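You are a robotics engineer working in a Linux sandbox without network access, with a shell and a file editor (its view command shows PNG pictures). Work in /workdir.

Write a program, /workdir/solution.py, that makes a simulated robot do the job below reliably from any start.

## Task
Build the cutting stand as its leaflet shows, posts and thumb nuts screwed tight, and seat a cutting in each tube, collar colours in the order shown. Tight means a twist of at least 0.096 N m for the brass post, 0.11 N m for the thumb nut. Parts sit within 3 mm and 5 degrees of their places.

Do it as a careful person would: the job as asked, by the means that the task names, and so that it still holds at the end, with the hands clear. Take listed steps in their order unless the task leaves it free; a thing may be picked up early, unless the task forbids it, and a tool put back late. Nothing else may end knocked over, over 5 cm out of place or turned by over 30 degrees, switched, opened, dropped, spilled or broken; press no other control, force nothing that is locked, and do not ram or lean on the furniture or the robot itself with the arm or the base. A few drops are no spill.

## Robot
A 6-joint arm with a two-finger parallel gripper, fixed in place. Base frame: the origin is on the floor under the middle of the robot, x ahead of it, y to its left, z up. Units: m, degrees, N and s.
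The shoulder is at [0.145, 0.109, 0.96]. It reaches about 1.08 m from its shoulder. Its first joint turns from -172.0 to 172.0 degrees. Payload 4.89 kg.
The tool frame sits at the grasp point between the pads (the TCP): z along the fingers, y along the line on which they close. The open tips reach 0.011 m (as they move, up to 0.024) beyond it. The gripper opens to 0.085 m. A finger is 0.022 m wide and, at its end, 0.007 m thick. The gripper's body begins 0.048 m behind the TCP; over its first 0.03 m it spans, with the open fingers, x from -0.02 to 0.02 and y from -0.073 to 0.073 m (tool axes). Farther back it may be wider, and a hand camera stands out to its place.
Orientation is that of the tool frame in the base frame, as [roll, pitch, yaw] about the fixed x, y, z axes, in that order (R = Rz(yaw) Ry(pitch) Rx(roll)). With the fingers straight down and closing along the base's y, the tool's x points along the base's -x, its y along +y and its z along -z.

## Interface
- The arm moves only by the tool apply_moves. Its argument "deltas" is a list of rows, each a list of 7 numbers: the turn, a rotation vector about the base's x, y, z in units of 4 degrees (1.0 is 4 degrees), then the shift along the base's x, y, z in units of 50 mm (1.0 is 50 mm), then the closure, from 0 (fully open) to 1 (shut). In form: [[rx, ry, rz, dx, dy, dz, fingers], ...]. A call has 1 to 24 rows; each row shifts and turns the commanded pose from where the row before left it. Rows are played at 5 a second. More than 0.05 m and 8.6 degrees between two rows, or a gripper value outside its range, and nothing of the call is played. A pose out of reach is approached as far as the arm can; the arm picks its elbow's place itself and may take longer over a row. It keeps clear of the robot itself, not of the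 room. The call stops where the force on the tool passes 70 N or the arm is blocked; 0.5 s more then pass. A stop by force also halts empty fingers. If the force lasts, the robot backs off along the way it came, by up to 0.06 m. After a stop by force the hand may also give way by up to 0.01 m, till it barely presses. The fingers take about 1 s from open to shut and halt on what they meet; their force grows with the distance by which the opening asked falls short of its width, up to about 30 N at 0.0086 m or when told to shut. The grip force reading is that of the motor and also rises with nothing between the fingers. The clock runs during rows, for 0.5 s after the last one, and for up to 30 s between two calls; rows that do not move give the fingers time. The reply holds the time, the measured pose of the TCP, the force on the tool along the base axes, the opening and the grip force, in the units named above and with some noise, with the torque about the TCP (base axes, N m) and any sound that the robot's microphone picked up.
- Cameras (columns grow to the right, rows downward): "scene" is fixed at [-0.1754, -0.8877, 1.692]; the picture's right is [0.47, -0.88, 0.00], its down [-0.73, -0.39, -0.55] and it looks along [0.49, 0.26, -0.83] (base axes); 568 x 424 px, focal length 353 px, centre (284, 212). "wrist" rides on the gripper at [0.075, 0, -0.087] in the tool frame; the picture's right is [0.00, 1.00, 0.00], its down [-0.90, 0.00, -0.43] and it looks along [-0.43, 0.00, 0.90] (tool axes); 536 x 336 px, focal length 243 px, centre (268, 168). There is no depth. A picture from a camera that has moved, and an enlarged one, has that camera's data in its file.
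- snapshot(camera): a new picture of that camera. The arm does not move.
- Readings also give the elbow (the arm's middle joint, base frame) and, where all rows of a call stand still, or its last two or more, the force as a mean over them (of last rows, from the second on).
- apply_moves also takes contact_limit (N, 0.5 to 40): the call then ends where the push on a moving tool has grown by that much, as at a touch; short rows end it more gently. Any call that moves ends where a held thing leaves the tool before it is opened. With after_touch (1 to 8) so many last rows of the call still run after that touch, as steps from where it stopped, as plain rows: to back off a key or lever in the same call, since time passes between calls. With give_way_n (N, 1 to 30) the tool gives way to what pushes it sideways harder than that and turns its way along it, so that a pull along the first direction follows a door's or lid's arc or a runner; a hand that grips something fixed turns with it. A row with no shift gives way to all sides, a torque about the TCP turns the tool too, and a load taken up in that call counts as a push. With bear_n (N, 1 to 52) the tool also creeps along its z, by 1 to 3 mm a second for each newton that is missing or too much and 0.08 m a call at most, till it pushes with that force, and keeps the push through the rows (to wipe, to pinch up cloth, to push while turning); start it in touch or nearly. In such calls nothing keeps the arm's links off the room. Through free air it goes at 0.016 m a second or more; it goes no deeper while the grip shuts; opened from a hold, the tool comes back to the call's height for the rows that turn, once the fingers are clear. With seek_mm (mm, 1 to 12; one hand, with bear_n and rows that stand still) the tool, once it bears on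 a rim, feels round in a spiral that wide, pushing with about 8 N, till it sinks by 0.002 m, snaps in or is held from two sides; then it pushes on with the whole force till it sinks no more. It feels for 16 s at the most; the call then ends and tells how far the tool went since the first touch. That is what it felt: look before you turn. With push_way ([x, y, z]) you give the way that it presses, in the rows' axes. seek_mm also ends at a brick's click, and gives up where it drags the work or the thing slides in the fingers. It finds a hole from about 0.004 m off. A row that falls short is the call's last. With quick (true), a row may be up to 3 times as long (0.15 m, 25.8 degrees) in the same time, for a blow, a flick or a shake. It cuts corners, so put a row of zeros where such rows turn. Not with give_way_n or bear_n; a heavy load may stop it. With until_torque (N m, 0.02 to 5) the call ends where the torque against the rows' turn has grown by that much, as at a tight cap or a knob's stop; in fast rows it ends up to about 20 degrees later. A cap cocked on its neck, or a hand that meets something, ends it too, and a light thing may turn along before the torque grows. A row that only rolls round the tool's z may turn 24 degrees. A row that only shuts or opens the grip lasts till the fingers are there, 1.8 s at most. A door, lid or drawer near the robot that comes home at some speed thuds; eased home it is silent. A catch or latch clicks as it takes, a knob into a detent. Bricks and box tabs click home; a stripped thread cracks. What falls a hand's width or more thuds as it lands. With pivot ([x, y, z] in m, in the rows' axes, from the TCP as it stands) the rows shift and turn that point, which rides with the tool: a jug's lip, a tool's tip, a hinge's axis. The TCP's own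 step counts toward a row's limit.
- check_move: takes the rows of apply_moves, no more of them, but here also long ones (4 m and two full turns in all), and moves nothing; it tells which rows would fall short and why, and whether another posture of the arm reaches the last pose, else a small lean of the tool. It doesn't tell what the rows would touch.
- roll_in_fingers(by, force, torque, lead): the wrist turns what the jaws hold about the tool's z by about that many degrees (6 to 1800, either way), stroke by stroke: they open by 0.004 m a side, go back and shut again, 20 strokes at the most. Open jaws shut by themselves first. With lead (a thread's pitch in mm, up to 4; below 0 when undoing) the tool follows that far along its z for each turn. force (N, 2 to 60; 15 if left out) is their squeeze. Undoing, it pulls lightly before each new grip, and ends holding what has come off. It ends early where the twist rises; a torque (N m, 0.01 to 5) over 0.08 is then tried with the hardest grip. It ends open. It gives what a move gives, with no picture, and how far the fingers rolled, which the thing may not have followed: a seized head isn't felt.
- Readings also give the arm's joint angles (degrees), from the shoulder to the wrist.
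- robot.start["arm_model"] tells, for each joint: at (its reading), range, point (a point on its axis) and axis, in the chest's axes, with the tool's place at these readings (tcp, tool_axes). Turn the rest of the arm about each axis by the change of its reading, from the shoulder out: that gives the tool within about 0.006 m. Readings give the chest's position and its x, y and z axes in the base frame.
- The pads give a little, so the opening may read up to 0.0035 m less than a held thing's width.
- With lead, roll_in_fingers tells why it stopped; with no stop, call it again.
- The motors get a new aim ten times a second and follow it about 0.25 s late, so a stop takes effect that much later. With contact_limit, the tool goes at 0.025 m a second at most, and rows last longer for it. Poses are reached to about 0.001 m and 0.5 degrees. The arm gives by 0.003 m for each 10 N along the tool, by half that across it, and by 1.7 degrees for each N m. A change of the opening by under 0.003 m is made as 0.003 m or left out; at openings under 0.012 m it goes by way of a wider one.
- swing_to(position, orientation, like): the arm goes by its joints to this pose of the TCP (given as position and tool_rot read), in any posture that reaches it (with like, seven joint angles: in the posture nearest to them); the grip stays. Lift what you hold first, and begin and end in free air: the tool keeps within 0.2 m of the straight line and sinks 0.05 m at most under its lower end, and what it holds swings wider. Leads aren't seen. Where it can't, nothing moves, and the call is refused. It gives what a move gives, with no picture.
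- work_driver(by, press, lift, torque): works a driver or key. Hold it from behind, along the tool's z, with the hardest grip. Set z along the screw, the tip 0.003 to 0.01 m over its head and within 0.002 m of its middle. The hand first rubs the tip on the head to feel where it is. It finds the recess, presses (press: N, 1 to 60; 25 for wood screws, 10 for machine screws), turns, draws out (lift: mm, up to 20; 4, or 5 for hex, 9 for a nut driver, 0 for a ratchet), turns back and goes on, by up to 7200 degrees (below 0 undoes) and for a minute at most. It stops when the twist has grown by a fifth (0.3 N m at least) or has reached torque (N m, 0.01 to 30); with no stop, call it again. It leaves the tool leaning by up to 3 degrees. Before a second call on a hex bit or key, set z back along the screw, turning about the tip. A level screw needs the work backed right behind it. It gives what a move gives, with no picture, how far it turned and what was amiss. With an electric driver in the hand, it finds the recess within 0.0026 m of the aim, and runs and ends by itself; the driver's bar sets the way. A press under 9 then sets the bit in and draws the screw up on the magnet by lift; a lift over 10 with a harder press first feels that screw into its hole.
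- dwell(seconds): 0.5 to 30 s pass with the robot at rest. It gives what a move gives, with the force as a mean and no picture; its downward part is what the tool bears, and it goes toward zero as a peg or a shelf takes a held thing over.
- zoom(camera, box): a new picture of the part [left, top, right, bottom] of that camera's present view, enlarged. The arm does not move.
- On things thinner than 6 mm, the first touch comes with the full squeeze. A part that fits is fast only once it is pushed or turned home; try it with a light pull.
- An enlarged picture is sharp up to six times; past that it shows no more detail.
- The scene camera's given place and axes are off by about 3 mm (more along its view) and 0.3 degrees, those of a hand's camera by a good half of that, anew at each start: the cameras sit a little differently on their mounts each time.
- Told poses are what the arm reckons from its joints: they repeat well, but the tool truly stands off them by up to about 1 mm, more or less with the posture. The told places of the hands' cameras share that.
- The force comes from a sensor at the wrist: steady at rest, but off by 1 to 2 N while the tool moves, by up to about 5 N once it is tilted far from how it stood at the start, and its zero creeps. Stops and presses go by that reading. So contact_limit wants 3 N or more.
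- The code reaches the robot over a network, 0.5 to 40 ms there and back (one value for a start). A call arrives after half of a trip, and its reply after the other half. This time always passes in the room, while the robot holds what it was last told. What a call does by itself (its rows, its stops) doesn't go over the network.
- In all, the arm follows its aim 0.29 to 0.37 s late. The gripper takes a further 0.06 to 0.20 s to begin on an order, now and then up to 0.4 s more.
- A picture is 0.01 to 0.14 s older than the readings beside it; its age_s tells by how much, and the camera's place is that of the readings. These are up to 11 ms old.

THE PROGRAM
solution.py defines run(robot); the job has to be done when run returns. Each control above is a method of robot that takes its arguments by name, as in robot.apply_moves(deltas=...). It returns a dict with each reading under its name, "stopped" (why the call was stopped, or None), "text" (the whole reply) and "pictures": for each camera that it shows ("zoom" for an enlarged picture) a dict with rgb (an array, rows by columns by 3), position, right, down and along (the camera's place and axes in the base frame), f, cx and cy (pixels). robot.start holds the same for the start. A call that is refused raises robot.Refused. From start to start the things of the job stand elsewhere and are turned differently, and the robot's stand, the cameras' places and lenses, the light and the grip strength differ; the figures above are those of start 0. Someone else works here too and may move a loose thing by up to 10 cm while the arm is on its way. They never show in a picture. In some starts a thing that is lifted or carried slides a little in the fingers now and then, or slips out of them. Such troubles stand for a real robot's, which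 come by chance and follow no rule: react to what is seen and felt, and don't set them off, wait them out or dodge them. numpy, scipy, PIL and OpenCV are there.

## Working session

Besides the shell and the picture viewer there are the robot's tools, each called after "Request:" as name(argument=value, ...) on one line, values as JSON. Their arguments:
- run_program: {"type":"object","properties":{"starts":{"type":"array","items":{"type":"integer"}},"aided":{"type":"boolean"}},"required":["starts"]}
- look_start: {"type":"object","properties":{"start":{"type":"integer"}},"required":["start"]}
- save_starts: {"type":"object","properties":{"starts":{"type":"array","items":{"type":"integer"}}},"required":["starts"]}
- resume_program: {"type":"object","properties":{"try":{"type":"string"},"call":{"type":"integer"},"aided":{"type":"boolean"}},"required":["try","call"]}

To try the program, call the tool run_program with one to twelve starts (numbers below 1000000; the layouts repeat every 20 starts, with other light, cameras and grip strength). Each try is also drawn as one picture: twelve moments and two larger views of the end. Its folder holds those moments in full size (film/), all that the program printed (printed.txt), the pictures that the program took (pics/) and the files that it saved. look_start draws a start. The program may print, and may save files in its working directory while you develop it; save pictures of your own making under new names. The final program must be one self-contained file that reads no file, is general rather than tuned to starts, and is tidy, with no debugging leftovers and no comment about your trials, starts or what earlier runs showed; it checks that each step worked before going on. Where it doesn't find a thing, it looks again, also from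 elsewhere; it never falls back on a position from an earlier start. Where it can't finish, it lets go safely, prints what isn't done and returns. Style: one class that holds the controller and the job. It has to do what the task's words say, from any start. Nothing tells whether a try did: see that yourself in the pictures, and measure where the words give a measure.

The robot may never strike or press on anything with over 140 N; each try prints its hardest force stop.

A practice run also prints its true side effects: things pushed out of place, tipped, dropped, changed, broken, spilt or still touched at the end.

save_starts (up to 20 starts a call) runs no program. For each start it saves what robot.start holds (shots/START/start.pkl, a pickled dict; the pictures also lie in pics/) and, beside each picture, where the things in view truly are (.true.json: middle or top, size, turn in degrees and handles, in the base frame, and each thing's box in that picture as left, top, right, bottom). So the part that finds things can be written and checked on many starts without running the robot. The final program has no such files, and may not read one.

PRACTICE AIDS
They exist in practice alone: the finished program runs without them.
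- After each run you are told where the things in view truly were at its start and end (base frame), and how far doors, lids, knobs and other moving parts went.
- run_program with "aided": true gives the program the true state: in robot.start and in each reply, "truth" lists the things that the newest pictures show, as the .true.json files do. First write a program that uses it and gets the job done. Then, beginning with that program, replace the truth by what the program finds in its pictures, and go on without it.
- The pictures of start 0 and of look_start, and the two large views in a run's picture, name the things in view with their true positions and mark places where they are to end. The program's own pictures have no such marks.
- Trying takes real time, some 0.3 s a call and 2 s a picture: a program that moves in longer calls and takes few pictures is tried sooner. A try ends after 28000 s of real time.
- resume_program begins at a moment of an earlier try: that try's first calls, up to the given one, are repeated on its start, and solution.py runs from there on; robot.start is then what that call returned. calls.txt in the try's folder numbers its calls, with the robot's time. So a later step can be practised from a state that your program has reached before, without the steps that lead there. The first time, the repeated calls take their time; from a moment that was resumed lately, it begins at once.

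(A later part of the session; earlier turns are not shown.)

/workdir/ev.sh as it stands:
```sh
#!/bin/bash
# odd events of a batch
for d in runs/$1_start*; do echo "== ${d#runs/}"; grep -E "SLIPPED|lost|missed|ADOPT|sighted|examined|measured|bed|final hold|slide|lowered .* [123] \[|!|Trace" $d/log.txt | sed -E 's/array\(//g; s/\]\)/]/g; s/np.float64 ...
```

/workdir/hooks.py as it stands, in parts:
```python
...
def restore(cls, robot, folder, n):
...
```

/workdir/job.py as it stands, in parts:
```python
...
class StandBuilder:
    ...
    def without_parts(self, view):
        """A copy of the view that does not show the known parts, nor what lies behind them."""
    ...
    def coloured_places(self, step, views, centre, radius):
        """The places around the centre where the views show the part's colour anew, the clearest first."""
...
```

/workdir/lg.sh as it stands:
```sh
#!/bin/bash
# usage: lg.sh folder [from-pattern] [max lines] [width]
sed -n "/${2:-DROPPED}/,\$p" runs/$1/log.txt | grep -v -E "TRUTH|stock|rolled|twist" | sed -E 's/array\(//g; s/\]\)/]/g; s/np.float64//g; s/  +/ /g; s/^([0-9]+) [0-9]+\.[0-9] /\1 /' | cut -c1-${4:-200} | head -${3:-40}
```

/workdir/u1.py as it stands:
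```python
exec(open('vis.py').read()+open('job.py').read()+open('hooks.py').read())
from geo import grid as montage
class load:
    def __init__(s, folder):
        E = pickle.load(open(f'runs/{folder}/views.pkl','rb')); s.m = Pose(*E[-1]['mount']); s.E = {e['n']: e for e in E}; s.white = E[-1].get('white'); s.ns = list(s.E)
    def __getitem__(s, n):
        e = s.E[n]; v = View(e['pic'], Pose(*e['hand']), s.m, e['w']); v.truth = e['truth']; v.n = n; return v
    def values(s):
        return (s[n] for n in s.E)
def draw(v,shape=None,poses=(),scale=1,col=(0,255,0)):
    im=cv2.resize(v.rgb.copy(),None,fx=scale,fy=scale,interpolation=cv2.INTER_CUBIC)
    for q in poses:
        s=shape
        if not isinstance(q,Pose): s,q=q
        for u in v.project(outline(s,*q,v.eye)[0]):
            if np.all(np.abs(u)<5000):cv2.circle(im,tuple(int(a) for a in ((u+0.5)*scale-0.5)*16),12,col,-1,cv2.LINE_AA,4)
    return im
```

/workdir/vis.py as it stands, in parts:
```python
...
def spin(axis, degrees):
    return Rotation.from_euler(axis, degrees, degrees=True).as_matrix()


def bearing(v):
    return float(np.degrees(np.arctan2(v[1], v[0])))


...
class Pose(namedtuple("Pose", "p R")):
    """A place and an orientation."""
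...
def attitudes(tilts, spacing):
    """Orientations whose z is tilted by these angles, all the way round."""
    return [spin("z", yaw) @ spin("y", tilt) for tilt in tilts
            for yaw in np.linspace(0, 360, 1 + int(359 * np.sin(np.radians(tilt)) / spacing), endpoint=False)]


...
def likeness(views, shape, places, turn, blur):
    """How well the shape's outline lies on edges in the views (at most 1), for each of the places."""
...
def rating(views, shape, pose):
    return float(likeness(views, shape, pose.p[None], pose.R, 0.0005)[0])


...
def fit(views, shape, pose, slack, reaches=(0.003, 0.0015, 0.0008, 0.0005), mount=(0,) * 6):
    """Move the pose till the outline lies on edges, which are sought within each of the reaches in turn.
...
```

Request:
run_program(starts=[144,145,146,147,148,149,150,151,160,161,173,174], aided=true)

```text
start 144: the program ran to its end; ended at 1176 s after 438 calls; force stops 0; side effects: none; picture: runs/037_start144/film.png
truly, at the start (base frame, m): stand base middle [0.418, -0.693, 0.767], turned -136.0 degrees; tube rail middle [0.124, -0.909, 0.788], turned -45.0 degrees; glass tube middle [0.468, -0.389, 0.826], turned -134.0 degrees; pothos cutting middle [0.679, -0.439, 0.844], turned -44.0 degrees; glass tube middle [0.513, -0.432, 0.826], turned -134.0 degrees; inch plant cutting middle [0.546, -0.309, 0.843], turned -44.0 degrees; glass tube middle [0.557, -0.475, 0.826], turned -134.0 degrees; mint cutting middle [0.723, -0.482, 0.839], turned -44.0 degrees; glass tube middle [0.602, -0.519, 0.826], turned -134.0 degrees; coleus cutting middle [0.59, -0.353, 0.842], turned -44.0 degrees; glass tube middle [0.646, -0.562, 0.826], turned -134.0 degrees; pilea cutting middle [0.636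, -0.394, 0.84], turned -44.0 degrees; brass post middle [0.191, -0.785, 0.819], turned -135.0 degrees; brass post middle [0.255, -0.849, 0.819], turned -135.0 degrees; thumb nut middle [0.119, -0.793, 0.782], turned -135.0 degrees; thumb nut middle [0.182, -0.857, 0.782], turned -135.0 degrees
truly, at the end (base frame, m): stand base middle [0.418, -0.693, 0.767], turned -136.0 degrees; tube rail middle [0.419, -0.693, 0.848], turned -136.0 degrees; glass tube middle [0.491, -0.623, 0.816], turned 133.0 degrees; pothos cutting middle [0.491, -0.624, 0.864], turned -136.0 degrees; glass tube middle [0.455, -0.658, 0.816], turned 134.0 degrees; inch plant cutting middle [0.455, -0.659, 0.863], turned -136.0 degrees; glass tube middle [0.419, -0.693, 0.816], turned 133.0 degrees; mint cutting middle [0.419, -0.693, 0.859], turned -136.0 degrees; glass tube middle [0.382, -0.727, 0.816], turned 133.0 degrees; coleus cutting middle [0.383, -0.728, 0.862], turned -136.0 degrees; glass tube middle [0.346, -0.762, 0.816], turned 133.0 degrees; pilea cutting middle [0.349, -0.764, 0.86], turned -136.0 degrees; brass post middle [0.52, -0.595, 0.818], turned -101.0 degrees; brass post middle [0.316, -0.79, 0.818], turned -105.0 degrees; thumb nut middle [0.52, -0.595, 0.862], turned -92.0 degrees; thumb nut middle [0.316, -0.79, 0.862], turned -100.0 degrees
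The stand is built and the five cuttings are seated.
437 calls 1175.5 s 62 cpu

start 145: the program ran to its end; ended at 1112 s after 414 calls; force stops 0; side effects: none; picture: runs/037_start145/film.png
truly, at the start (base frame, m): stand base middle [0.258, -0.676, 0.767], turned -1.0 degrees; tube rail middle [-0.018, -0.909, 0.788], turned -45.0 degrees; glass tube middle [0.309, -0.373, 0.826], turned -132.0 degrees; pothos cutting middle [0.522, -0.415, 0.844], turned -42.0 degrees; glass tube middle [0.355, -0.415, 0.826], turned -132.0 degrees; inch plant cutting middle [0.384, -0.29, 0.843], turned -42.0 degrees; glass tube middle [0.401, -0.456, 0.826], turned -132.0 degrees; mint cutting middle [0.568, -0.457, 0.839], turned -42.0 degrees; glass tube middle [0.447, -0.498, 0.826], turned -132.0 degrees; coleus cutting middle [0.43, -0.332, 0.842], turned -42.0 degrees; glass tube middle [0.494, -0.539, 0.826], turned -132.0 degrees; pilea cutting middle [0.477, -0.372, 0.84], turned -42.0 degrees; brass post middle [0.049, -0.785, 0.819], turned -135.0 degrees; brass post middle [0.113, -0.849, 0.819], turned -135.0 degrees; thumb nut middle [-0.023, -0.793, 0.782], turned -135.0 degrees; thumb nut middle [0.041, -0.857, 0.782], turned -135.0 degrees
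truly, at the end (base frame, m): stand base middle [0.258, -0.675, 0.767], turned -1.0 degrees; tube rail middle [0.257, -0.676, 0.848], turned -1.0 degrees; glass tube middle [0.158, -0.674, 0.816], turned 103.0 degrees; pothos cutting middle [0.158, -0.675, 0.864], turned 179.0 degrees; glass tube middle [0.208, -0.675, 0.816], turned -78.0 degrees; inch plant cutting middle [0.208, -0.677, 0.863], turned 179.0 degrees; glass tube middle [0.258, -0.675, 0.816], turned -79.0 degrees; mint cutting middle [0.258, -0.676, 0.859], turned 179.0 degrees; glass tube middle [0.308, -0.676, 0.816], turned -80.0 degrees; coleus cutting middle [0.308, -0.677, 0.862], turned 179.0 degrees; glass tube middle [0.358, -0.676, 0.817], turned -82.0 degrees; pilea cutting middle [0.358, -0.68, 0.86], turned 180.0 degrees; brass post middle [0.117, -0.673, 0.818], turned -46.0 degrees; thumb nut middle [0.117, -0.673, 0.862], turned -37.0 degrees; cutting stand leaflet middle [0.452, -0.862, 0.883], turned -135.0 degrees; cutting tray middle [0.442, -0.412, 0.799], turned -132.0 degrees
The stand is built and the five cuttings are seated.
413 calls 1112.4 s 49 cpu

start 146: the program ran to its end; ended at 1150 s after 428 calls; force stops 0; side effects: none; picture: runs/037_start146/film.png
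truly, at the start (base frame, m): stand base middle [0.307, -0.727, 0.767], turned -145.0 degrees; tube rail middle [0.018, -0.944, 0.788], turned -45.0 degrees; glass tube middle [0.366, -0.408, 0.826], turned -134.0 degrees; pothos cutting middle [0.577, -0.459, 0.844], turned -44.0 degrees; glass tube middle [0.411, -0.452, 0.826], turned -134.0 degrees; inch plant cutting middle [0.444, -0.329, 0.843], turned -44.0 degrees; glass tube middle [0.455, -0.495, 0.826], turned -134.0 degrees; mint cutting middle [0.621, -0.502, 0.839], turned -44.0 degrees; glass tube middle [0.499, -0.538, 0.826], turned -134.0 degrees; coleus cutting middle [0.488, -0.372, 0.842], turned -44.0 degrees; glass tube middle [0.544, -0.581, 0.826], turned -134.0 degrees; pilea cutting middle [0.534, -0.414, 0.84], turned -44.0 degrees; brass post middle [0.085, -0.82, 0.819], turned -135.0 degrees; brass post middle [0.148, -0.884, 0.819], turned -135.0 degrees; thumb nut middle [0.013, -0.829, 0.782], turned -135.0 degrees; thumb nut middle [0.076, -0.892, 0.782], turned -135.0 degrees
truly, at the end (base frame, m): stand base middle [0.307, -0.727, 0.767], turned -145.0 degrees; tube rail middle [0.307, -0.727, 0.848], turned -146.0 degrees; glass tube middle [0.389, -0.671, 0.816], turned 133.0 degrees; pothos cutting middle [0.389, -0.671, 0.864], turned -145.0 degrees; glass tube middle [0.347, -0.698, 0.816], turned 133.0 degrees; inch plant cutting middle [0.348, -0.7, 0.863], turned -145.0 degrees; glass tube middle [0.307, -0.728, 0.816], turned 132.0 degrees; mint cutting middle [0.307, -0.728, 0.859], turned -145.0 degrees; glass tube middle [0.266, -0.755, 0.816], turned 132.0 degrees; coleus cutting middle [0.266, -0.756, 0.862], turned -146.0 degrees; glass tube middle [0.224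, -0.784, 0.816], turned 132.0 degrees; pilea cutting middle [0.226, -0.786, 0.86], turned -145.0 degrees; brass post middle [0.423, -0.647, 0.818], turned -103.0 degrees; brass post middle [0.19, -0.807, 0.818], turned -106.0 degrees; thumb nut middle [0.423, -0.647, 0.862], turned -96.0 degrees; thumb nut middle [0.19, -0.807, 0.862], turned -100.0 degrees
The stand is built and the five cuttings are seated.
427 calls 1150.2 s 51 cpu

start 147: the program ran to its end; ended at 1192 s after 423 calls; force stops 0; side effects: none; picture: runs/037_start147/film.png
truly, at the start (base frame, m): stand base middle [0.451, -0.645, 0.767], turned -139.0 degrees; tube rail middle [0.159, -0.873, 0.788], turned -45.0 degrees; glass tube middle [0.491, -0.359, 0.826], turned -128.0 degrees; pothos cutting middle [0.705, -0.387, 0.844], turned -38.0 degrees; glass tube middle [0.54, -0.397, 0.826], turned -128.0 degrees; inch plant cutting middle [0.56, -0.272, 0.843], turned -38.0 degrees; glass tube middle [0.588, -0.436, 0.826], turned -128.0 degrees; mint cutting middle [0.754, -0.425, 0.839], turned -38.0 degrees; glass tube middle [0.637, -0.474, 0.826], turned -128.0 degrees; coleus cutting middle [0.608, -0.31, 0.842], turned -38.0 degrees; glass tube middle [0.686, -0.512, 0.826], turned -128.0 degrees; pilea cutting middle [0.658, -0.347, 0.84], turned -38.0 degrees; brass post middle [0.226, -0.75, 0.819], turned -135.0 degrees; brass post middle [0.29, -0.813, 0.819], turned -135.0 degrees; thumb nut middle [0.154, -0.758, 0.782], turned -135.0 degrees; thumb nut middle [0.218, -0.822, 0.782], turned -135.0 degrees
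truly, at the end (base frame, m): stand base middle [0.45, -0.645, 0.767], turned -139.0 degrees; tube rail middle [0.451, -0.644, 0.848], turned -140.0 degrees; glass tube middle [0.527, -0.58, 0.816], turned 132.0 degrees; pothos cutting middle [0.527, -0.581, 0.864], turned -140.0 degrees; glass tube middle [0.489, -0.612, 0.816], turned 133.0 degrees; inch plant cutting middle [0.49, -0.613, 0.863], turned -139.0 degrees; glass tube middle [0.451, -0.645, 0.816], turned 132.0 degrees; mint cutting middle [0.451, -0.646, 0.859], turned -139.0 degrees; glass tube middle [0.413, -0.678, 0.817], turned 132.0 degrees; coleus cutting middle [0.414, -0.679, 0.862], turned -139.0 degrees; glass tube middle [0.375, -0.71, 0.816], turned 132.0 degrees; pilea cutting middle [0.377, -0.713, 0.86], turned -140.0 degrees; brass post middle [0.557, -0.553, 0.818], turned -107.0 degrees; brass post middle [0.343, -0.737, 0.818], turned -110.0 degrees; thumb nut middle [0.557, -0.553, 0.862], turned -102.0 degrees; thumb nut middle [0.343, -0.737, 0.862], turned -103.0 degrees
The stand is built and the five cuttings are seated.
422 calls 1192.1 s 59 cpu

start 148: the program ran to its end; ended at 1198 s after 434 calls; force stops 0; side effects: none; picture: runs/037_start148/film.png
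truly, at the start (base frame, m): stand base middle [0.352, -0.699, 0.767], turned -171.0 degrees; tube rail middle [0.053, -0.909, 0.788], turned -45.0 degrees; glass tube middle [0.395, -0.363, 0.826], turned -136.0 degrees; pothos cutting middle [0.603, -0.42, 0.844], turned -46.0 degrees; glass tube middle [0.438, -0.407, 0.826], turned -136.0 degrees; inch plant cutting middle [0.475, -0.286, 0.843], turned -46.0 degrees; glass tube middle [0.48, -0.452, 0.826], turned -136.0 degrees; mint cutting middle [0.646, -0.465, 0.839], turned -46.0 degrees; glass tube middle [0.523, -0.497, 0.826], turned -136.0 degrees; coleus cutting middle [0.518, -0.331, 0.842], turned -46.0 degrees; glass tube middle [0.566, -0.542, 0.826], turned -136.0 degrees; pilea cutting middle [0.562, -0.374, 0.84], turned -46.0 degrees; brass post middle [0.12, -0.785, 0.819], turned -135.0 degrees; brass post middle [0.184, -0.849, 0.819], turned -135.0 degrees; thumb nut middle [0.048, -0.793, 0.782], turned -135.0 degrees; thumb nut middle [0.112, -0.857, 0.782], turned -135.0 degrees
truly, at the end (base frame, m): stand base middle [0.352, -0.698, 0.767], turned -171.0 degrees; tube rail middle [0.352, -0.699, 0.848], turned 9.0 degrees; glass tube middle [0.451, -0.683, 0.817], turned -80.0 degrees; pothos cutting middle [0.451, -0.684, 0.864], turned -171.0 degrees; glass tube middle [0.402, -0.69, 0.816], turned -81.0 degrees; inch plant cutting middle [0.402, -0.692, 0.863], turned -171.0 degrees; glass tube middle [0.353, -0.698, 0.817], turned -80.0 degrees; mint cutting middle [0.352, -0.699, 0.859], turned -178.0 degrees; glass tube middle [0.302, -0.707, 0.816], turned 100.0 degrees; coleus cutting middle [0.302, -0.708, 0.862], turned -171.0 degrees; glass tube middle [0.253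, -0.715, 0.816], turned 101.0 degrees; pilea cutting middle [0.254, -0.718, 0.86], turned -170.0 degrees; brass post middle [0.213, -0.72, 0.818], turned -132.0 degrees; thumb nut middle [0.491, -0.677, 0.862], turned -123.0 degrees; thumb nut middle [0.213, -0.72, 0.862], turned -157.0 degrees; cutting stand leaflet middle [0.523, -0.862, 0.883], turned -135.0 degrees
The stand is built and the five cuttings are seated.
433 calls 1198.1 s 60 cpu

start 149: the program ran to its end; ended at 1186 s after 425 calls; force stops 0; side effects: none; picture: runs/037_start149/film.png
truly, at the start (base frame, m): stand base middle [0.434, -0.651, 0.767], turned -136.0 degrees; tube rail middle [0.159, -0.873, 0.788], turned -45.0 degrees; glass tube middle [0.512, -0.341, 0.826], turned -136.0 degrees; pothos cutting middle [0.721, -0.397, 0.844], turned -46.0 degrees; glass tube middle [0.555, -0.385, 0.826], turned -136.0 degrees; inch plant cutting middle [0.592, -0.263, 0.843], turned -46.0 degrees; glass tube middle [0.599, -0.43, 0.826], turned -136.0 degrees; mint cutting middle [0.765, -0.441, 0.839], turned -46.0 degrees; glass tube middle [0.642, -0.474, 0.826], turned -136.0 degrees; coleus cutting middle [0.635, -0.308, 0.842], turned -46.0 degrees; glass tube middle [0.685, -0.519, 0.826], turned -136.0 degrees; pilea cutting middle [0.68, -0.351, 0.84], turned -46.0 degrees; brass post middle [0.226, -0.75, 0.819], turned -135.0 degrees; brass post middle [0.29, -0.813, 0.819], turned -135.0 degrees; thumb nut middle [0.154, -0.758, 0.782], turned -135.0 degrees; thumb nut middle [0.218, -0.822, 0.782], turned -135.0 degrees
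truly, at the end (base frame, m): stand base middle [0.433, -0.651, 0.767], turned -136.0 degrees; tube rail middle [0.435, -0.651, 0.848], turned -136.0 degrees; glass tube middle [0.506, -0.582, 0.816], turned 125.0 degrees; pothos cutting middle [0.507, -0.583, 0.864], turned -136.0 degrees; glass tube middle [0.47, -0.617, 0.816], turned 125.0 degrees; inch plant cutting middle [0.471, -0.617, 0.863], turned -130.0 degrees; glass tube middle [0.434, -0.652, 0.816], turned 125.0 degrees; mint cutting middle [0.435, -0.653, 0.859], turned -141.0 degrees; glass tube middle [0.398, -0.686, 0.816], turned 126.0 degrees; coleus cutting middle [0.399, -0.687, 0.862], turned -124.0 degrees; glass tube middle [0.362, -0.721, 0.816], turned 127.0 degrees; pilea cutting middle [0.364, -0.723, 0.86], turned -137.0 degrees; brass post middle [0.534, -0.553, 0.818], turned -103.0 degrees; brass post middle [0.332, -0.749, 0.818], turned -98.0 degrees; thumb nut middle [0.534, -0.553, 0.862], turned -102.0 degrees; thumb nut middle [0.332, -0.749, 0.862], turned -109.0 degrees
The stand is built and the five cuttings are seated.
424 calls 1186.1 s 52 cpu

start 150: the program ran to its end; ended at 1144 s after 442 calls; force stops 0; side effects: none; picture: runs/037_start150/film.png
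truly, at the start (base frame, m): stand base middle [0.338, -0.614, 0.767], turned -118.0 degrees; tube rail middle [0.043, -0.83, 0.788], turned -45.0 degrees; glass tube middle [0.389, -0.296, 0.826], turned -135.0 degrees; pothos cutting middle [0.599, -0.351, 0.844], turned -45.0 degrees; glass tube middle [0.433, -0.34, 0.826], turned -135.0 degrees; inch plant cutting middle [0.469, -0.218, 0.843], turned -45.0 degrees; glass tube middle [0.476, -0.384, 0.826], turned -135.0 degrees; mint cutting middle [0.642, -0.395, 0.839], turned -45.0 degrees; glass tube middle [0.52, -0.428, 0.826], turned -135.0 degrees; coleus cutting middle [0.512, -0.262, 0.842], turned -45.0 degrees; glass tube middle [0.563, -0.472, 0.826], turned -135.0 degrees; pilea cutting middle [0.557, -0.305, 0.84], turned -45.0 degrees; brass post middle [0.11, -0.706, 0.819], turned -135.0 degrees; brass post middle [0.174, -0.77, 0.819], turned -135.0 degrees; thumb nut middle [0.038, -0.715, 0.782], turned -135.0 degrees; thumb nut middle [0.102, -0.778, 0.782], turned -135.0 degrees
truly, at the end (base frame, m): stand base middle [0.338, -0.614, 0.767], turned -118.0 degrees; tube rail middle [0.339, -0.613, 0.848], turned -118.0 degrees; glass tube middle [0.386, -0.525, 0.816], turned 148.0 degrees; pothos cutting middle [0.386, -0.526, 0.864], turned -117.0 degrees; glass tube middle [0.362, -0.57, 0.816], turned 149.0 degrees; inch plant cutting middle [0.363, -0.57, 0.863], turned -118.0 degrees; glass tube middle [0.339, -0.614, 0.816], turned 149.0 degrees; mint cutting middle [0.339, -0.614, 0.859], turned -118.0 degrees; glass tube middle [0.315, -0.658, 0.816], turned 149.0 degrees; coleus cutting middle [0.315, -0.659, 0.862], turned -118.0 degrees; glass tube middle [0.292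, -0.702, 0.816], turned 149.0 degrees; pilea cutting middle [0.294, -0.703, 0.86], turned -118.0 degrees; brass post middle [0.404, -0.489, 0.818], turned -76.0 degrees; brass post middle [0.272, -0.738, 0.818], turned -80.0 degrees; thumb nut middle [0.404, -0.489, 0.862], turned -74.0 degrees; thumb nut middle [0.272, -0.738, 0.862], turned -73.0 degrees
The stand is built and the five cuttings are seated.
441 calls 1143.7 s 60 cpu

start 151: the program ran to its end; ended at 1147 s after 428 calls; force stops 0; side effects: none; picture: runs/037_start151/film.png
truly, at the start (base frame, m): stand base middle [0.451, -0.58, 0.767], turned -135.0 degrees; tube rail middle [0.159, -0.803, 0.788], turned -45.0 degrees; glass tube middle [0.503, -0.284, 0.826], turned -135.0 degrees; pothos cutting middle [0.713, -0.337, 0.844], turned -45.0 degrees; glass tube middle [0.547, -0.327, 0.826], turned -135.0 degrees; inch plant cutting middle [0.581, -0.205, 0.843], turned -45.0 degrees; glass tube middle [0.59, -0.371, 0.826], turned -135.0 degrees; mint cutting middle [0.756, -0.381, 0.839], turned -45.0 degrees; glass tube middle [0.634, -0.415, 0.826], turned -135.0 degrees; coleus cutting middle [0.625, -0.249, 0.842], turned -45.0 degrees; glass tube middle [0.678, -0.459, 0.826], turned -135.0 degrees; pilea cutting middle [0.67, -0.291, 0.84], turned -45.0 degrees; brass post middle [0.226, -0.679, 0.819], turned -135.0 degrees; brass post middle [0.29, -0.742, 0.819], turned -135.0 degrees; thumb nut middle [0.154, -0.687, 0.782], turned -135.0 degrees; thumb nut middle [0.218, -0.751, 0.782], turned -135.0 degrees
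truly, at the end (base frame, m): stand base middle [0.45, -0.58, 0.767], turned -135.0 degrees; tube rail middle [0.451, -0.58, 0.848], turned -135.0 degrees; glass tube middle [0.522, -0.51, 0.816], turned 123.0 degrees; pothos cutting middle [0.522, -0.51, 0.864], turned -135.0 degrees; glass tube middle [0.486, -0.545, 0.816], turned 124.0 degrees; inch plant cutting middle [0.487, -0.546, 0.863], turned -135.0 degrees; glass tube middle [0.451, -0.581, 0.816], turned 123.0 degrees; mint cutting middle [0.451, -0.581, 0.859], turned -135.0 degrees; glass tube middle [0.415, -0.615, 0.816], turned 126.0 degrees; coleus cutting middle [0.416, -0.616, 0.862], turned -135.0 degrees; glass tube middle [0.381, -0.652, 0.816], turned 126.0 degrees; pilea cutting middle [0.383, -0.653, 0.86], turned -135.0 degrees; brass post middle [0.55, -0.48, 0.818], turned -104.0 degrees; brass post middle [0.351, -0.68, 0.818], turned -107.0 degrees; thumb nut middle [0.55, -0.48, 0.862], turned -99.0 degrees; thumb nut middle [0.351, -0.68, 0.862], turned -101.0 degrees
The stand is built and the five cuttings are seated.
427 calls 1146.5 s 60 cpu

start 160: the program ran to its end; ended at 1183 s after 428 calls; force stops 0; side effects: none; picture: runs/037_start160/film.png
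truly, at the start (base frame, m): stand base middle [0.382, -0.711, 0.767], turned -134.0 degrees; tube rail middle [0.074, -0.941, 0.788], turned -45.0 degrees; glass tube middle [0.44, -0.412, 0.826], turned -135.0 degrees; pothos cutting middle [0.65, -0.464, 0.844], turned -45.0 degrees; glass tube middle [0.484, -0.455, 0.826], turned -135.0 degrees; inch plant cutting middle [0.518, -0.333, 0.843], turned -45.0 degrees; glass tube middle [0.528, -0.499, 0.826], turned -135.0 degrees; mint cutting middle [0.694, -0.508, 0.839], turned -45.0 degrees; glass tube middle [0.572, -0.543, 0.826], turned -135.0 degrees; coleus cutting middle [0.562, -0.377, 0.842], turned -45.0 degrees; glass tube middle [0.616, -0.586, 0.826], turned -135.0 degrees; pilea cutting middle [0.608, -0.419, 0.84], turned -45.0 degrees; brass post middle [0.141, -0.817, 0.819], turned -135.0 degrees; brass post middle [0.205, -0.881, 0.819], turned -135.0 degrees; thumb nut middle [0.069, -0.826, 0.782], turned -135.0 degrees; thumb nut middle [0.133, -0.889, 0.782], turned -135.0 degrees
truly, at the end (base frame, m): stand base middle [0.381, -0.711, 0.767], turned -135.0 degrees; tube rail middle [0.382, -0.71, 0.848], turned -135.0 degrees; glass tube middle [0.453, -0.639, 0.816], turned 137.0 degrees; pothos cutting middle [0.453, -0.64, 0.864], turned -128.0 degrees; glass tube middle [0.417, -0.675, 0.816], turned 137.0 degrees; inch plant cutting middle [0.418, -0.676, 0.863], turned -135.0 degrees; glass tube middle [0.382, -0.71, 0.816], turned 137.0 degrees; mint cutting middle [0.383, -0.711, 0.859], turned -134.0 degrees; glass tube middle [0.347, -0.746, 0.817], turned 137.0 degrees; coleus cutting middle [0.348, -0.747, 0.862], turned -129.0 degrees; glass tube middle [0.311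, -0.781, 0.816], turned 138.0 degrees; pilea cutting middle [0.313, -0.783, 0.86], turned -135.0 degrees; brass post middle [0.481, -0.61, 0.818], turned -96.0 degrees; brass post middle [0.282, -0.811, 0.818], turned -99.0 degrees; thumb nut middle [0.282, -0.811, 0.862], turned -83.0 degrees; thumb nut middle [0.481, -0.61, 0.862], turned -95.0 degrees
The stand is built and the five cuttings are seated.
427 calls 1182.8 s 83 cpu

start 161: the program ran to its end; ended at 957 s after 375 calls; force stops 0; side effects: none; picture: runs/037_start161/film.png
truly, at the start (base frame, m): stand base middle [0.32, -0.685, 0.767], turned -64.0 degrees; tube rail middle [0.088, -0.873, 0.788], turned -45.0 degrees; glass tube middle [0.425, -0.343, 0.826], turned -134.0 degrees; pothos cutting middle [0.636, -0.391, 0.844], turned -44.0 degrees; glass tube middle [0.47, -0.386, 0.826], turned -134.0 degrees; inch plant cutting middle [0.502, -0.262, 0.843], turned -44.0 degrees; glass tube middle [0.514, -0.429, 0.826], turned -134.0 degrees; mint cutting middle [0.681, -0.434, 0.839], turned -44.0 degrees; glass tube middle [0.559, -0.471, 0.826], turned -134.0 degrees; coleus cutting middle [0.546, -0.305, 0.842], turned -44.0 degrees; glass tube middle [0.604, -0.514, 0.826], turned -134.0 degrees; pilea cutting middle [0.593, -0.347, 0.84], turned -44.0 degrees; brass post middle [0.156, -0.75, 0.819], turned -135.0 degrees; brass post middle [0.219, -0.813, 0.819], turned -135.0 degrees; thumb nut middle [0.083, -0.758, 0.782], turned -135.0 degrees; thumb nut middle [0.147, -0.822, 0.782], turned -135.0 degrees
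truly, at the end (base frame, m): stand base middle [0.321, -0.684, 0.767], turned -64.0 degrees; tube rail middle [0.088, -0.873, 0.788], turned -45.0 degrees; glass tube middle [0.425, -0.343, 0.826], turned -134.0 degrees; pothos cutting middle [0.636, -0.391, 0.844], turned -44.0 degrees; glass tube middle [0.47, -0.386, 0.826], turned -134.0 degrees; inch plant cutting middle [0.502, -0.262, 0.843], turned -44.0 degrees; glass tube middle [0.514, -0.429, 0.826], turned -134.0 degrees; mint cutting middle [0.681, -0.434, 0.839], turned -44.0 degrees; glass tube middle [0.559, -0.471, 0.826], turned -134.0 degrees; coleus cutting middle [0.546, -0.305, 0.842], turned -44.0 degrees; glass tube middle [0.604, -0.514, 0.826], turned -134.0 degrees; pilea cutting middle [0.593, -0.347, 0.84], turned -44.0 degrees; brass post middle [0.26, -0.557, 0.818], turned -26.0 degrees; brass post middle [0.349, -0.748, 0.781], turned -156.0 degrees; thumb nut middle [0.083, -0.758, 0.782], turned -135.0 degrees; thumb nut middle [0.147, -0.822, 0.782], turned -135.0 degrees
Not finished: the post at +141 mm does not go into its place. Not done: post at +141 mm, rail at +0 mm, thumb nut at -141 mm, thumb nut at +141 mm, tube at -100 mm, tube at -50 mm, tube at +0 mm, tube at +50 mm, tube at +100 mm, yellow cutting at -100 mm, white cutting at -50 mm, red cutting at +0 mm, blue cutting at +50 mm, orange cutting at +100 mm.
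374 calls 957.4 s 368 cpu

start 173: the program ran to its end; ended at 1184 s after 430 calls; force stops 0; side effects: none; picture: runs/037_start173/film.png
truly, at the start (base frame, m): stand base middle [0.4, -0.677, 0.767], turned -134.0 degrees; tube rail middle [0.113, -0.908, 0.788], turned -45.0 degrees; glass tube middle [0.459, -0.386, 0.826], turned -130.0 degrees; pothos cutting middle [0.672, -0.422, 0.844], turned -40.0 degrees; glass tube middle [0.506, -0.426, 0.826], turned -130.0 degrees; inch plant cutting middle [0.531, -0.301, 0.843], turned -40.0 degrees; glass tube middle [0.553, -0.466, 0.826], turned -130.0 degrees; mint cutting middle [0.719, -0.462, 0.839], turned -40.0 degrees; glass tube middle [0.6, -0.507, 0.826], turned -130.0 degrees; coleus cutting middle [0.578, -0.342, 0.842], turned -40.0 degrees; glass tube middle [0.648, -0.547, 0.826], turned -130.0 degrees; pilea cutting middle [0.626, -0.38, 0.84], turned -40.0 degrees; brass post middle [0.18, -0.784, 0.819], turned -135.0 degrees; brass post middle [0.243, -0.847, 0.819], turned -135.0 degrees; thumb nut middle [0.107, -0.793, 0.782], turned -135.0 degrees; thumb nut middle [0.171, -0.856, 0.782], turned -135.0 degrees
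truly, at the end (base frame, m): stand base middle [0.399, -0.677, 0.767], turned -134.0 degrees; tube rail middle [0.4, -0.676, 0.848], turned -134.0 degrees; glass tube middle [0.469, -0.605, 0.816], turned 140.0 degrees; pothos cutting middle [0.469, -0.605, 0.864], turned -133.0 degrees; glass tube middle [0.435, -0.641, 0.816], turned 139.0 degrees; inch plant cutting middle [0.435, -0.642, 0.863], turned -133.0 degrees; glass tube middle [0.4, -0.677, 0.816], turned 139.0 degrees; mint cutting middle [0.4, -0.678, 0.859], turned -134.0 degrees; glass tube middle [0.365, -0.713, 0.816], turned 138.0 degrees; coleus cutting middle [0.366, -0.714, 0.862], turned -133.0 degrees; glass tube middle [0.331, -0.749, 0.816], turned 139.0 degrees; pilea cutting middle [0.332, -0.751, 0.86], turned -133.0 degrees; brass post middle [0.497, -0.575, 0.818], turned -97.0 degrees; brass post middle [0.301, -0.778, 0.818], turned -99.0 degrees; thumb nut middle [0.497, -0.575, 0.862], turned -88.0 degrees; thumb nut middle [0.301, -0.778, 0.862], turned -103.0 degrees
The stand is built and the five cuttings are seated.
429 calls 1183.5 s 52 cpu

start 174: the program ran to its end; ended at 1144 s after 417 calls; force stops 0; side effects: none; picture: runs/037_start174/film.png
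truly, at the start (base frame, m): stand base middle [0.413, -0.676, 0.767], turned -3.0 degrees; tube rail middle [0.124, -0.909, 0.788], turned -45.0 degrees; glass tube middle [0.478, -0.367, 0.826], turned -136.0 degrees; pothos cutting middle [0.687, -0.423, 0.844], turned -46.0 degrees; glass tube middle [0.521, -0.411, 0.826], turned -136.0 degrees; inch plant cutting middle [0.558, -0.289, 0.843], turned -46.0 degrees; glass tube middle [0.564, -0.456, 0.826], turned -136.0 degrees; mint cutting middle [0.73, -0.468, 0.839], turned -46.0 degrees; glass tube middle [0.608, -0.5, 0.826], turned -136.0 degrees; coleus cutting middle [0.601, -0.334, 0.842], turned -46.0 degrees; glass tube middle [0.651, -0.545, 0.826], turned -136.0 degrees; pilea cutting middle [0.646, -0.377, 0.84], turned -46.0 degrees; brass post middle [0.191, -0.785, 0.819], turned -135.0 degrees; brass post middle [0.255, -0.849, 0.819], turned -135.0 degrees; thumb nut middle [0.119, -0.793, 0.782], turned -135.0 degrees; thumb nut middle [0.182, -0.857, 0.782], turned -135.0 degrees
truly, at the end (base frame, m): stand base middle [0.413, -0.675, 0.767], turned -3.0 degrees; tube rail middle [0.412, -0.675, 0.848], turned -3.0 degrees; glass tube middle [0.313, -0.671, 0.817], turned -103.0 degrees; pothos cutting middle [0.313, -0.672, 0.864], turned 172.0 degrees; glass tube middle [0.363, -0.672, 0.816], turned -96.0 degrees; inch plant cutting middle [0.363, -0.674, 0.863], turned 177.0 degrees; glass tube middle [0.412, -0.675, 0.816], turned -98.0 degrees; mint cutting middle [0.412, -0.677, 0.859], turned 178.0 degrees; glass tube middle [0.462, -0.677, 0.816], turned -96.0 degrees; coleus cutting middle [0.461, -0.678, 0.862], turned 178.0 degrees; glass tube middle [0.512, -0.68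, 0.816], turned -97.0 degrees; pilea cutting middle [0.513, -0.683, 0.86], turned 177.0 degrees; brass post middle [0.272, -0.668, 0.818], turned -57.0 degrees; brass post middle [0.554, -0.682, 0.818], turned 30.0 degrees; thumb nut middle [0.272, -0.668, 0.862], turned -70.0 degrees; thumb nut middle [0.554, -0.682, 0.862], turned 17.0 degrees
The stand is built and the five cuttings are seated.
416 calls 1144.0 s 53 cpu
```

```bash
cd /workdir; ./ev.sh 037 140 4; echo; ./lg.sh 037_start161 "SLIPPED" 48 190; grep TRUTH runs/037_start161/log.txt | grep -o "('brass post[^)]*)"
```

```text
== 037_start144
202 lowered tube 1 [0.0005 0.0007 0.0005] [0.4, -0.1, -0.2] True
225 lowered tube 1 [0.0009 0. 0.0002] [-0.5, 0.5, 0.6] True
270 lowered tube 1 [0.0002 0.0005 0.0002] [0.1, -0.1, 0.0] True
== 037_start145
== 037_start146
== 037_start147
== 037_start148
 ! 44 apply_moves {'stopped': 'stopped in row 3: the held thing left the tool; the commanded pose is '} [0.1211, -0.7844, 0.869] [-0.2, -0.1
44 SLIPPED post [ 0.1211 -0.7844 0.869 ]
46 held post 0.334 0.945 [ -0.5 -0. -29.4] 0.000 ADOPT [ 0.1211 -0.7846 0.805 ] yaw 0.0 tilt 0.0 ERR [ 0.2 1.1 -30.5] tyaw -143.0 ttilt 0 w 
173 lowered thumb nut 1 [-0.0001 0.0003 0.0081] [-0.2, 1.1, -0.1] True
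== 037_start149
 ! 72 apply_moves {'stopped': 'stopped in row 3: the held thing left the tool; the commanded pose is '} [0.2901, -0.8134, 0.8684] [0.4, -0.1
72 SLIPPED post [ 0.2901 -0.8134 0.8684]
74 held post 0.255 0.912 [ 0.2 0.2 -29.4] -0.000 ADOPT [ 0.2902 -0.8134 0.804 ] yaw 0.0 tilt 0.1 ERR [ 0.4 0.3 -29.5] tyaw -129.0 ttilt 0 w 
120 lowered rail 1 [0.0002 0.0003 0.004 ] [0.2, -0.2, 0.6] True
== 037_start150
202 lowered tube 1 [ 0.0003 0.0002 -0.0001] [-0.2, -0.3, -0.2] True
296 lowered tube 1 [0.0003 0.0005 0.0001] [0.3, 0.2, 0.1] True
 ! 311 apply_moves {'stopped': 'stopped in row 4: the held thing left the tool; the commanded pose is '} [0.5976, -0.3511, 0.9741] [-0.6, -0
311 SLIPPED cutting [ 0.5976 -0.3511 0.9741]
== 037_start151
246 held tube 0.527 0.867 [ 0.8 0. -4.2] -0.000 ADOPT [ 0.451 -0.5804 0.874 ] yaw -99.6 tilt 0.2 ERR [ 1.9 -0.2 -2.5] tyaw 123.0 ttilt 0 w 0
== 037_start160
105 held rail 0.268 0.824 [-0.4 0. -9.1] 5.634 ADOPT [ 0.3815 -0.7114 0.8963] yaw 45.8 tilt 0.2 ERR [ 0.8 -0.1 -8.3] tyaw -134.0 ttilt 5 w 0
236 lowered tube 1 [0.0006 0.0005 0.0001] [-0.3, -1.5, 1.6] True
== 037_start161
 ! 79 apply_moves {'stopped': 'stopped in row 10: the held thing left the tool; the commanded pose is', 'heard': 'thud'} [0.3395, -0.732, 0.
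79 SLIPPED post [ 0.3395 -0.732 0.9986]
81 lost post 0.000
81 SLIPPED post [ 0.3395 -0.7319 0.9986]
== 037_start173
242 lowered tube 1 [-0.0001 0.0006 0.0002] [-0.7, 0.8, 0.2] True
289 lowered tube 1 [0.0001 0.0007 0.0042] [-0.6, 0.8, 0.1] True
== 037_start174
218 lowered tube 1 [ 0.0001 0.0003 -0. ] [-0.7, 0.2, -0.3] True
337 lowered cutting 1 [0.0001 0.0002 0.0006] [-0.9, -0.5, 0.4] True
403 measured 2 [ 0.413 -0.6748 0.7723] yaw -2.9 tilt 0.0 ERR [-0. 0.2 0.3] tyaw -3.0 ttilt 0

79 SLIPPED post [ 0.3395 -0.732 0.9986]
79 STATE 1 slipped
81 lost post 0.000
81 SLIPPED post [ 0.3395 -0.7319 0.9986]
81 STATE 1 slipped
89 sighted [((0.59), [ 0.338, -0.724, 0.765], 94), ((0.53), [ 0.331, -0.722, 0.762], 89)]
97 examined post 0.538 [ 0.3337 -0.7271 0.7993] yaw 117.3 tilt 104.6 way -62 ERR [-2.4 0.2 6.9] tyaw -156.0 ttilt 90
121 sighted [((0.63), [ 0.336, -0.718, 0.785], 100)]
129 examined post 0.562 [ 0.336 -0.7276 0.7717] yaw -61.9 tilt 83.2 way -64 ERR [-0.9 -2.1 -3.9] tyaw -156.0 ttilt 90
141 sighted [((0.57), [ 0.374, -0.813, 0.765], 83), ((0.52), [ 0.32 , -0.719, 0.8 ], 104)]
149 examined post 0.644 [ 0.3361 -0.7258 0.7761] yaw -62.1 tilt 86.2 way -64 ERR [-1.1 -0.7 -2. ] tyaw -156.0 ttilt 90
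157 examined post 0.522 [ 0.3387 -0.7264 0.7695] yaw -62.3 tilt 77.0 way -64 ERR [ 0.8 -0.4 -1.3] tyaw -156.0 ttilt 90
169 sighted [((0.66), [ 0.336, -0.727, 0.771], 78), ((0.66), [ 0.336, -0.727, 0.772], 78), ((0.45), [ 0.317, -0.987, 0.79 ], 104), ((0.43), [ 0.379, -1.058, 0.788], 95), ((0.58), [ 0.339, -0
177 examined post 0.557 [ 0.3352 -0.7273 0.7945] yaw 117.3 tilt 102.4 way -62 ERR [-1.1 -0.6 3.8] tyaw -156.0 ttilt 90
185 examined post 0.653 [ 0.367 -0.7884 0.7811] yaw -62.8 tilt 90.3 way 114 ERR [-8.8 19. -0.1] tyaw -156.0 ttilt 90
185 final hold post 38.000
193 grip post 0.018 43.400 [-0.6, 1.5, 1.4]
196 stand 0.901 [ 0.3206 -0.685 0.7725] yaw -64.2 tilt 0.0 ERR [-0.4 -1. 0.5] tyaw -64.0 ttilt 0
197 held post 0.689 0.691 [ 2.8 0.2 -0.5] 0.000 - [ 0.3495 -0.6711 0.9431] yaw -153.7 tilt 52.2 way -154 ERR [-16.4 -0.3 -13.9] tyaw -57.0 ttilt 130 w 0.0175
199 held post 0.580 0.595 [ 3.1 0.2 -0.8] -0.000 - [ 0.3831 -0.8119 0.8065] yaw -139.0 tilt 0.3 ERR [-16.5 0. -14.6] tyaw -37.0 ttilt 178 w 0.0175
204 lowered post 0 [ 0.0002 -0.0012 0.0141] [0.2, -1.3, -3.3] True
205 lowered post 1 [ 0.0005 -0.001 0.0139] [0.3, -1.0, -1.1] True
 ! 206 apply_moves {'stopped': 'stopped in row 3: it sank and bears again, or is held from two sides; ', 'the tool went since the first touch': '[0.0037, -0.0019, -0.0124]'} [0.4005, -0.803,
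206 lowered post 2 [ 0.0043 -0.0029 0.0017] [0.7, -1.0, -0.5] True
208 started 0.003 [0.2, -1.6, -3.6] 67.000
 ! 210 apply_moves {'the tool went since the first touch': '[-0.0051, -0.0029, -0.0016]'} [0.3953, -0.8057, 0.8357] [2.2, -4.1, 5.1] 0.0175
210 lowered post 3 [-0.0009 -0.0056 -0.0002] [2.2, -4.1, 5.1] True
215 measured 2 [ 0.3207 -0.6849 0.7725] yaw -64.3 tilt 0.0 ERR [-0.3 -0.9 0.5] tyaw -64.0 ttilt 0
217 stand 0.922 [ 0.321 -0.685 0.7725] yaw -64.2 tilt 0.0 ERR [-0. -1. 0.5] tyaw -64.0 ttilt 0
218 held post 0.235 0.260 [ 0.1 0.1 -4.2] 0.000 - [ 0.35 -0.6709 0.9432] yaw -153.8 tilt 52.1 way -154 ERR [ 0.9 -0. -1.2] tyaw -56.0 ttilt 129 w 0.0175
220 held post 0.169 0.315 [ 0.1 0.3 -6.7] -0.000 - [ 0.3819 -0.8119 0.8064] yaw -139.1 tilt 0.1 ERR [ 0.6 0.4 -2.2] tyaw -36.0 ttilt 179 w 0.0175
223 lowered post 0 [ 0.0001 -0. 0.0123] [0.0, -2.0, -1.4] True
224 lowered post 1 [0.0004 0.0002 0.0122] [0.3, -2.0, -1.0] True
 ! 225 apply_moves {'the tool went since the first touch': '[0.0004, -0.0002, -0.0014]'} [0.3966, -0.8, 0.8465] [-1.5, -0.9, 3.0] 0.0175
225 lowered post 2 [ 0.0009 -0. 0.0106] [-1.5, -0.9, 3.0] True
 ! 226 apply_moves {'stopped': 'stopped in row 3: it sank and bears again, or is held from two sides; ', 'the tool went since the first touch': '[0.0022, -0.0021, -0.0119]'} [0.3987, -0.8022
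226 lowered post 3 [ 0.003 -0.0022 -0.0011] [-0.1, -1.6, -0.3] True
231 measured 2 [ 0.3206 -0.6845 0.7725] yaw -64.3 tilt 0.0 ERR [-0.4 -0.5 0.5] tyaw -64.0 ttilt 0
233 stand 0.922 [ 0.3204 -0.6848 0.7725] yaw -64.2 tilt 0.0 ERR [-0.6 -0.8 0.5] tyaw -64.0 ttilt 0
234 held post 0.151 0.273 [ 0.1 -0.3 -5.2] -0.000 - [ 0.3502 -0.6698 0.9424] yaw -154.2 tilt 52.2 way -154 ERR [ 1.1 -0.1 0.7] tyaw -57.0 ttilt 125 w 0.0175
236 held post -0.040 0.197 [ -0. -0.1 -29.2] 0.000 - [ 0.3823 -0.8113 0.8071] yaw -139.2 tilt 0.2 ERR [ 0.8 1.1 -0.3] tyaw -37.0 ttilt 177 w 0.0175
239 lowered post 0 [-0. 0.0001 0.0107] [0.5, -2.1, -1.1] True
240 lowered post 1 [0.0002 0.0004 0.0106] [0.4, -1.3, -0.9] True
 ! 241 apply_moves {'stopped': 'stopped in row 3: it sank and bears again, or is held from two sides; ', 'the tool went since the first touch': '[-0.0037, 0.0029, -0.0126]'} [0.3918, -0.7963
241 lowered post 2 [-0.0038 0.0033 -0.002 ] [0.0, -1.9, -1.3] True
246 measured 2 [ 0.3208 -0.6847 0.7725] yaw -64.2 tilt 0.0 ERR [-0.2 -0.7 0.5] tyaw -64.0 ttilt 0
248 stand 0.924 [ 0.321 -0.6852 0.7725] yaw -64.2 tilt 0.0 ERR [-0. -1.2 0.5] tyaw -64.0 ttilt 0
249 held post 0.145 0.162 [-0.1 0.2 -3.4] -0.000 - [ 0.3506 -0.6703 0.943 ] yaw -154.3 tilt 52.2 way -155 ERR [1.1 0.3 1.1] tyaw -59.0 ttilt 121 w 0.0175
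('brass post', [0.26, -0.557, 0.818], -26.0, 0)
('brass post', [0.349, -0.748, 0.781], -156.0, 90)
```

```bash
cd /workdir && cat > w1.py <<'EOF'
exec(open('u1.py').read())
L = load('037_start161')
ims = []
c = np.array([0.355, -0.758, 0.781])
for n in (91, 93, 95, 97, 179, 181, 183, 185):
    ims.append(cv2.resize(L[n].rgb, None, fx=0.75, fy=0.75, interpolation=cv2.INTER_AREA))
    print(n, [(t['centre'], t['tilt']) for t in L[n].truth if 'post' in t['name']])
montage(ims, 4, 'm.png')
EOF
python w1.py
```

```text
91 [([0.26, -0.557, 0.818], 0), ([0.357, -0.766, 0.781], 90)]
93 [([0.26, -0.557, 0.818], 0), ([0.357, -0.766, 0.781], 90)]
95 [([0.26, -0.557, 0.818], 0), ([0.357, -0.766, 0.781], 90)]
97 [([0.26, -0.557, 0.818], 0), ([0.357, -0.766, 0.781], 90)]
179 [([0.26, -0.557, 0.818], 0), ([0.357, -0.766, 0.781], 90)]
181 [([0.26, -0.557, 0.818], 0), ([0.357, -0.766, 0.781], 90)]
183 [([0.26, -0.557, 0.818], 0), ([0.357, -0.766, 0.781], 90)]
185 [([0.26, -0.557, 0.818], 0), ([0.357, -0.766, 0.781], 90)]
```

View /workdir/m.png

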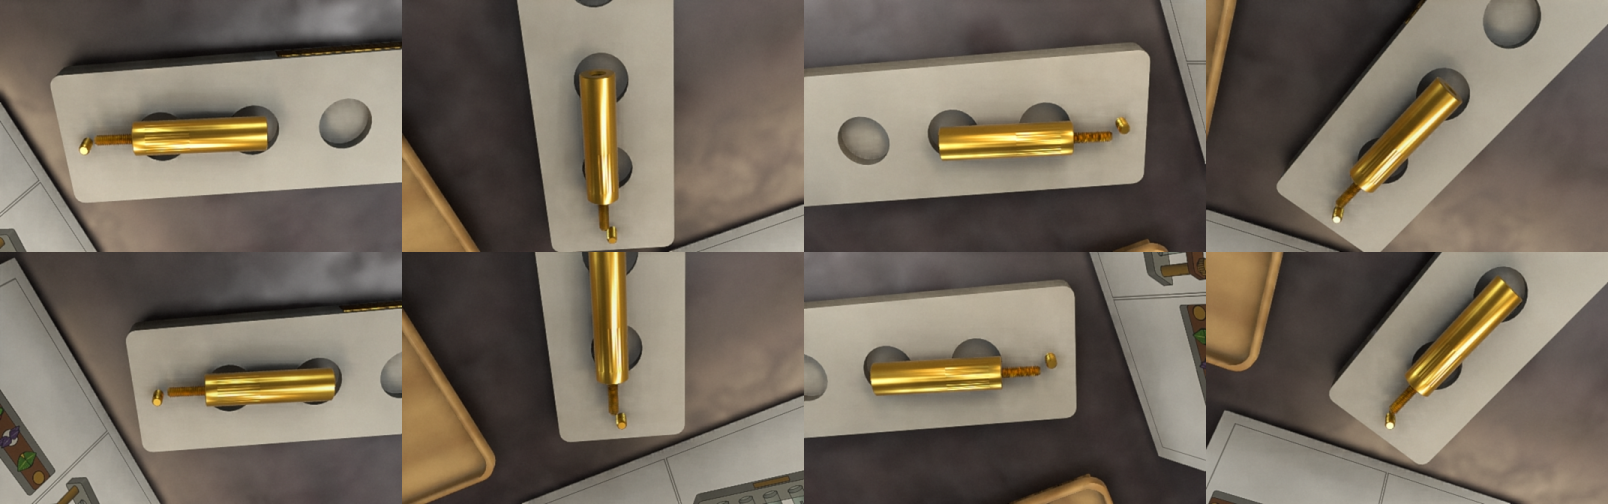

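```bash
cd /workdir && cat > w2.py <<'EOF'
exec(open('u1.py').read())
b = restore(Dev, None, '037_start161', 81)
L = load('037_start161')
step = b.slipped; kind = step.kind
for ns in ((91, 93, 95, 97), (143, 145, 147, 149), (179, 181, 183, 185)):
    views = [L[n] for n in ns]
    vs = [b.without_parts(v) for v in views]
    R = spin("z", -64) @ spin("y", 90); c = np.array([0.357, -0.766, 0.781]) - 0.0105 * R[:, 2]
    p = fit(vs, kind.fallen, Pose(c, R), (0.003, 0.003, 0.003, 0.1, 0.1, 0), (0.005, 0.003, 0.0015, 0.0008, 0.0005))
    print("true", rating(vs, kind.fallen, p), p.p, p.tilt, "coarse", likeness(vs, kind.fallen, p.p[None], p.R, 0.002))
    places = b.coloured_places(step, vs, c, 0.04)
    d = np.linalg.norm(places - p.p, axis=1); print(len(places), np.sort(d)[:4], np.argsort(d)[:4], places.min(0), places.max(0))
    for tilt in (73, 90, 107):
        T = attitudes((tilt,), 15)
        S = np.array([likeness(vs, kind.fallen, places, t, 0.002) for t in T]); k, i = np.unravel_index(S.argmax(), S.shape)
        q = fit(vs, kind.fallen, Pose(places[i], T[k]), (0.003, 0.003, 0.003, 0.1, 0.1, 0), (0.005, 0.003, 0.0015, 0.0008, 0.0005))
        print(tilt, S.max().round(2), bearing(T[k][:, 2]), ((places[i] - p.p) @ p.R * 1000).round(1), "->", round(rating(vs, kind.fallen, q), 2), ((q.p - p.p) @ p.R * 1000).round(1), round(q.tilt), "near true", S[:, d < 0.005].max(initial=0).round(2))
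EOF
python w2.py
```

```text
true 0.7367689701473836 [ 0.3526 -0.7567  0.7817] 90.49339268365598 coarse [0.6773]
1320 [0.0013 0.0041 0.0041 0.0043] [207 157 206 186] [ 0.3204 -0.7966  0.759 ] [ 0.3804 -0.7246  0.873 ]
73 0.55 -62.608695652173964 [ 4.7 -0.1 -0.1] -> 0.47 [4.4 0.2 0.4] 74 near true 0.55
90 0.62 -59.99999999999999 [-1.3 -0.1 -0.2] -> 0.45 [ 1.3 -0.6  0.4] 86 near true 0.62
107 0.57 -62.608695652173964 [-7.3 -0.1 -0.2] -> 0.51 [-5.5 -1.6  0.8] 104 near true 0.56
true 0.7991050061349141 [ 0.3526 -0.7569  0.7814] 90.24745432674709 coarse [0.7199]
1320 [0.0016 0.004  0.0041 0.0044] [297 229 331 161] [ 0.3204 -0.7966  0.759 ] [ 0.3804 -0.7206  0.879 ]
73 0.52 -62.608695652173964 [-1.6 -0.1 -0.4] -> 0.44 [-0.8 -0.5 -0.4] 74 near true 0.52
90 0.62 -59.99999999999999 [-1.6 -0.1 -0.4] -> 0.53 [ 0.5 -0.4 -0.6] 79 near true 0.62
107 0.59 -62.608695652173964 [-7.6 -0.1 -0.4] -> 0.5 [-4.7 -1.5  1. ] 106 near true 0.58
true 0.833113597073787 [ 0.3525 -0.7565  0.7811] 89.9860442486008 coarse [0.7415]
1320 [0.0019 0.0041 0.0043 0.0044] [253 160 238  83] [ 0.3204 -0.7966  0.759 ] [ 0.3764 -0.7206  0.879 ]
73 0.54 -62.608695652173964 [-7.9 -3.8 -1.6] -> 0.46 [-3.6 -2.  -0.7] 72 near true 0.53
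90 0.63 -59.99999999999999 [-1.9 -0.2  0. ] -> 0.5 [ 0.3  0.7 -0. ] 85 near true 0.63
107 0.61 -62.608695652173964 [-7.9 -3.8 -1.6] -> 0.54 [-7.9 -2.8 -1.5] 100 near true 0.6
```

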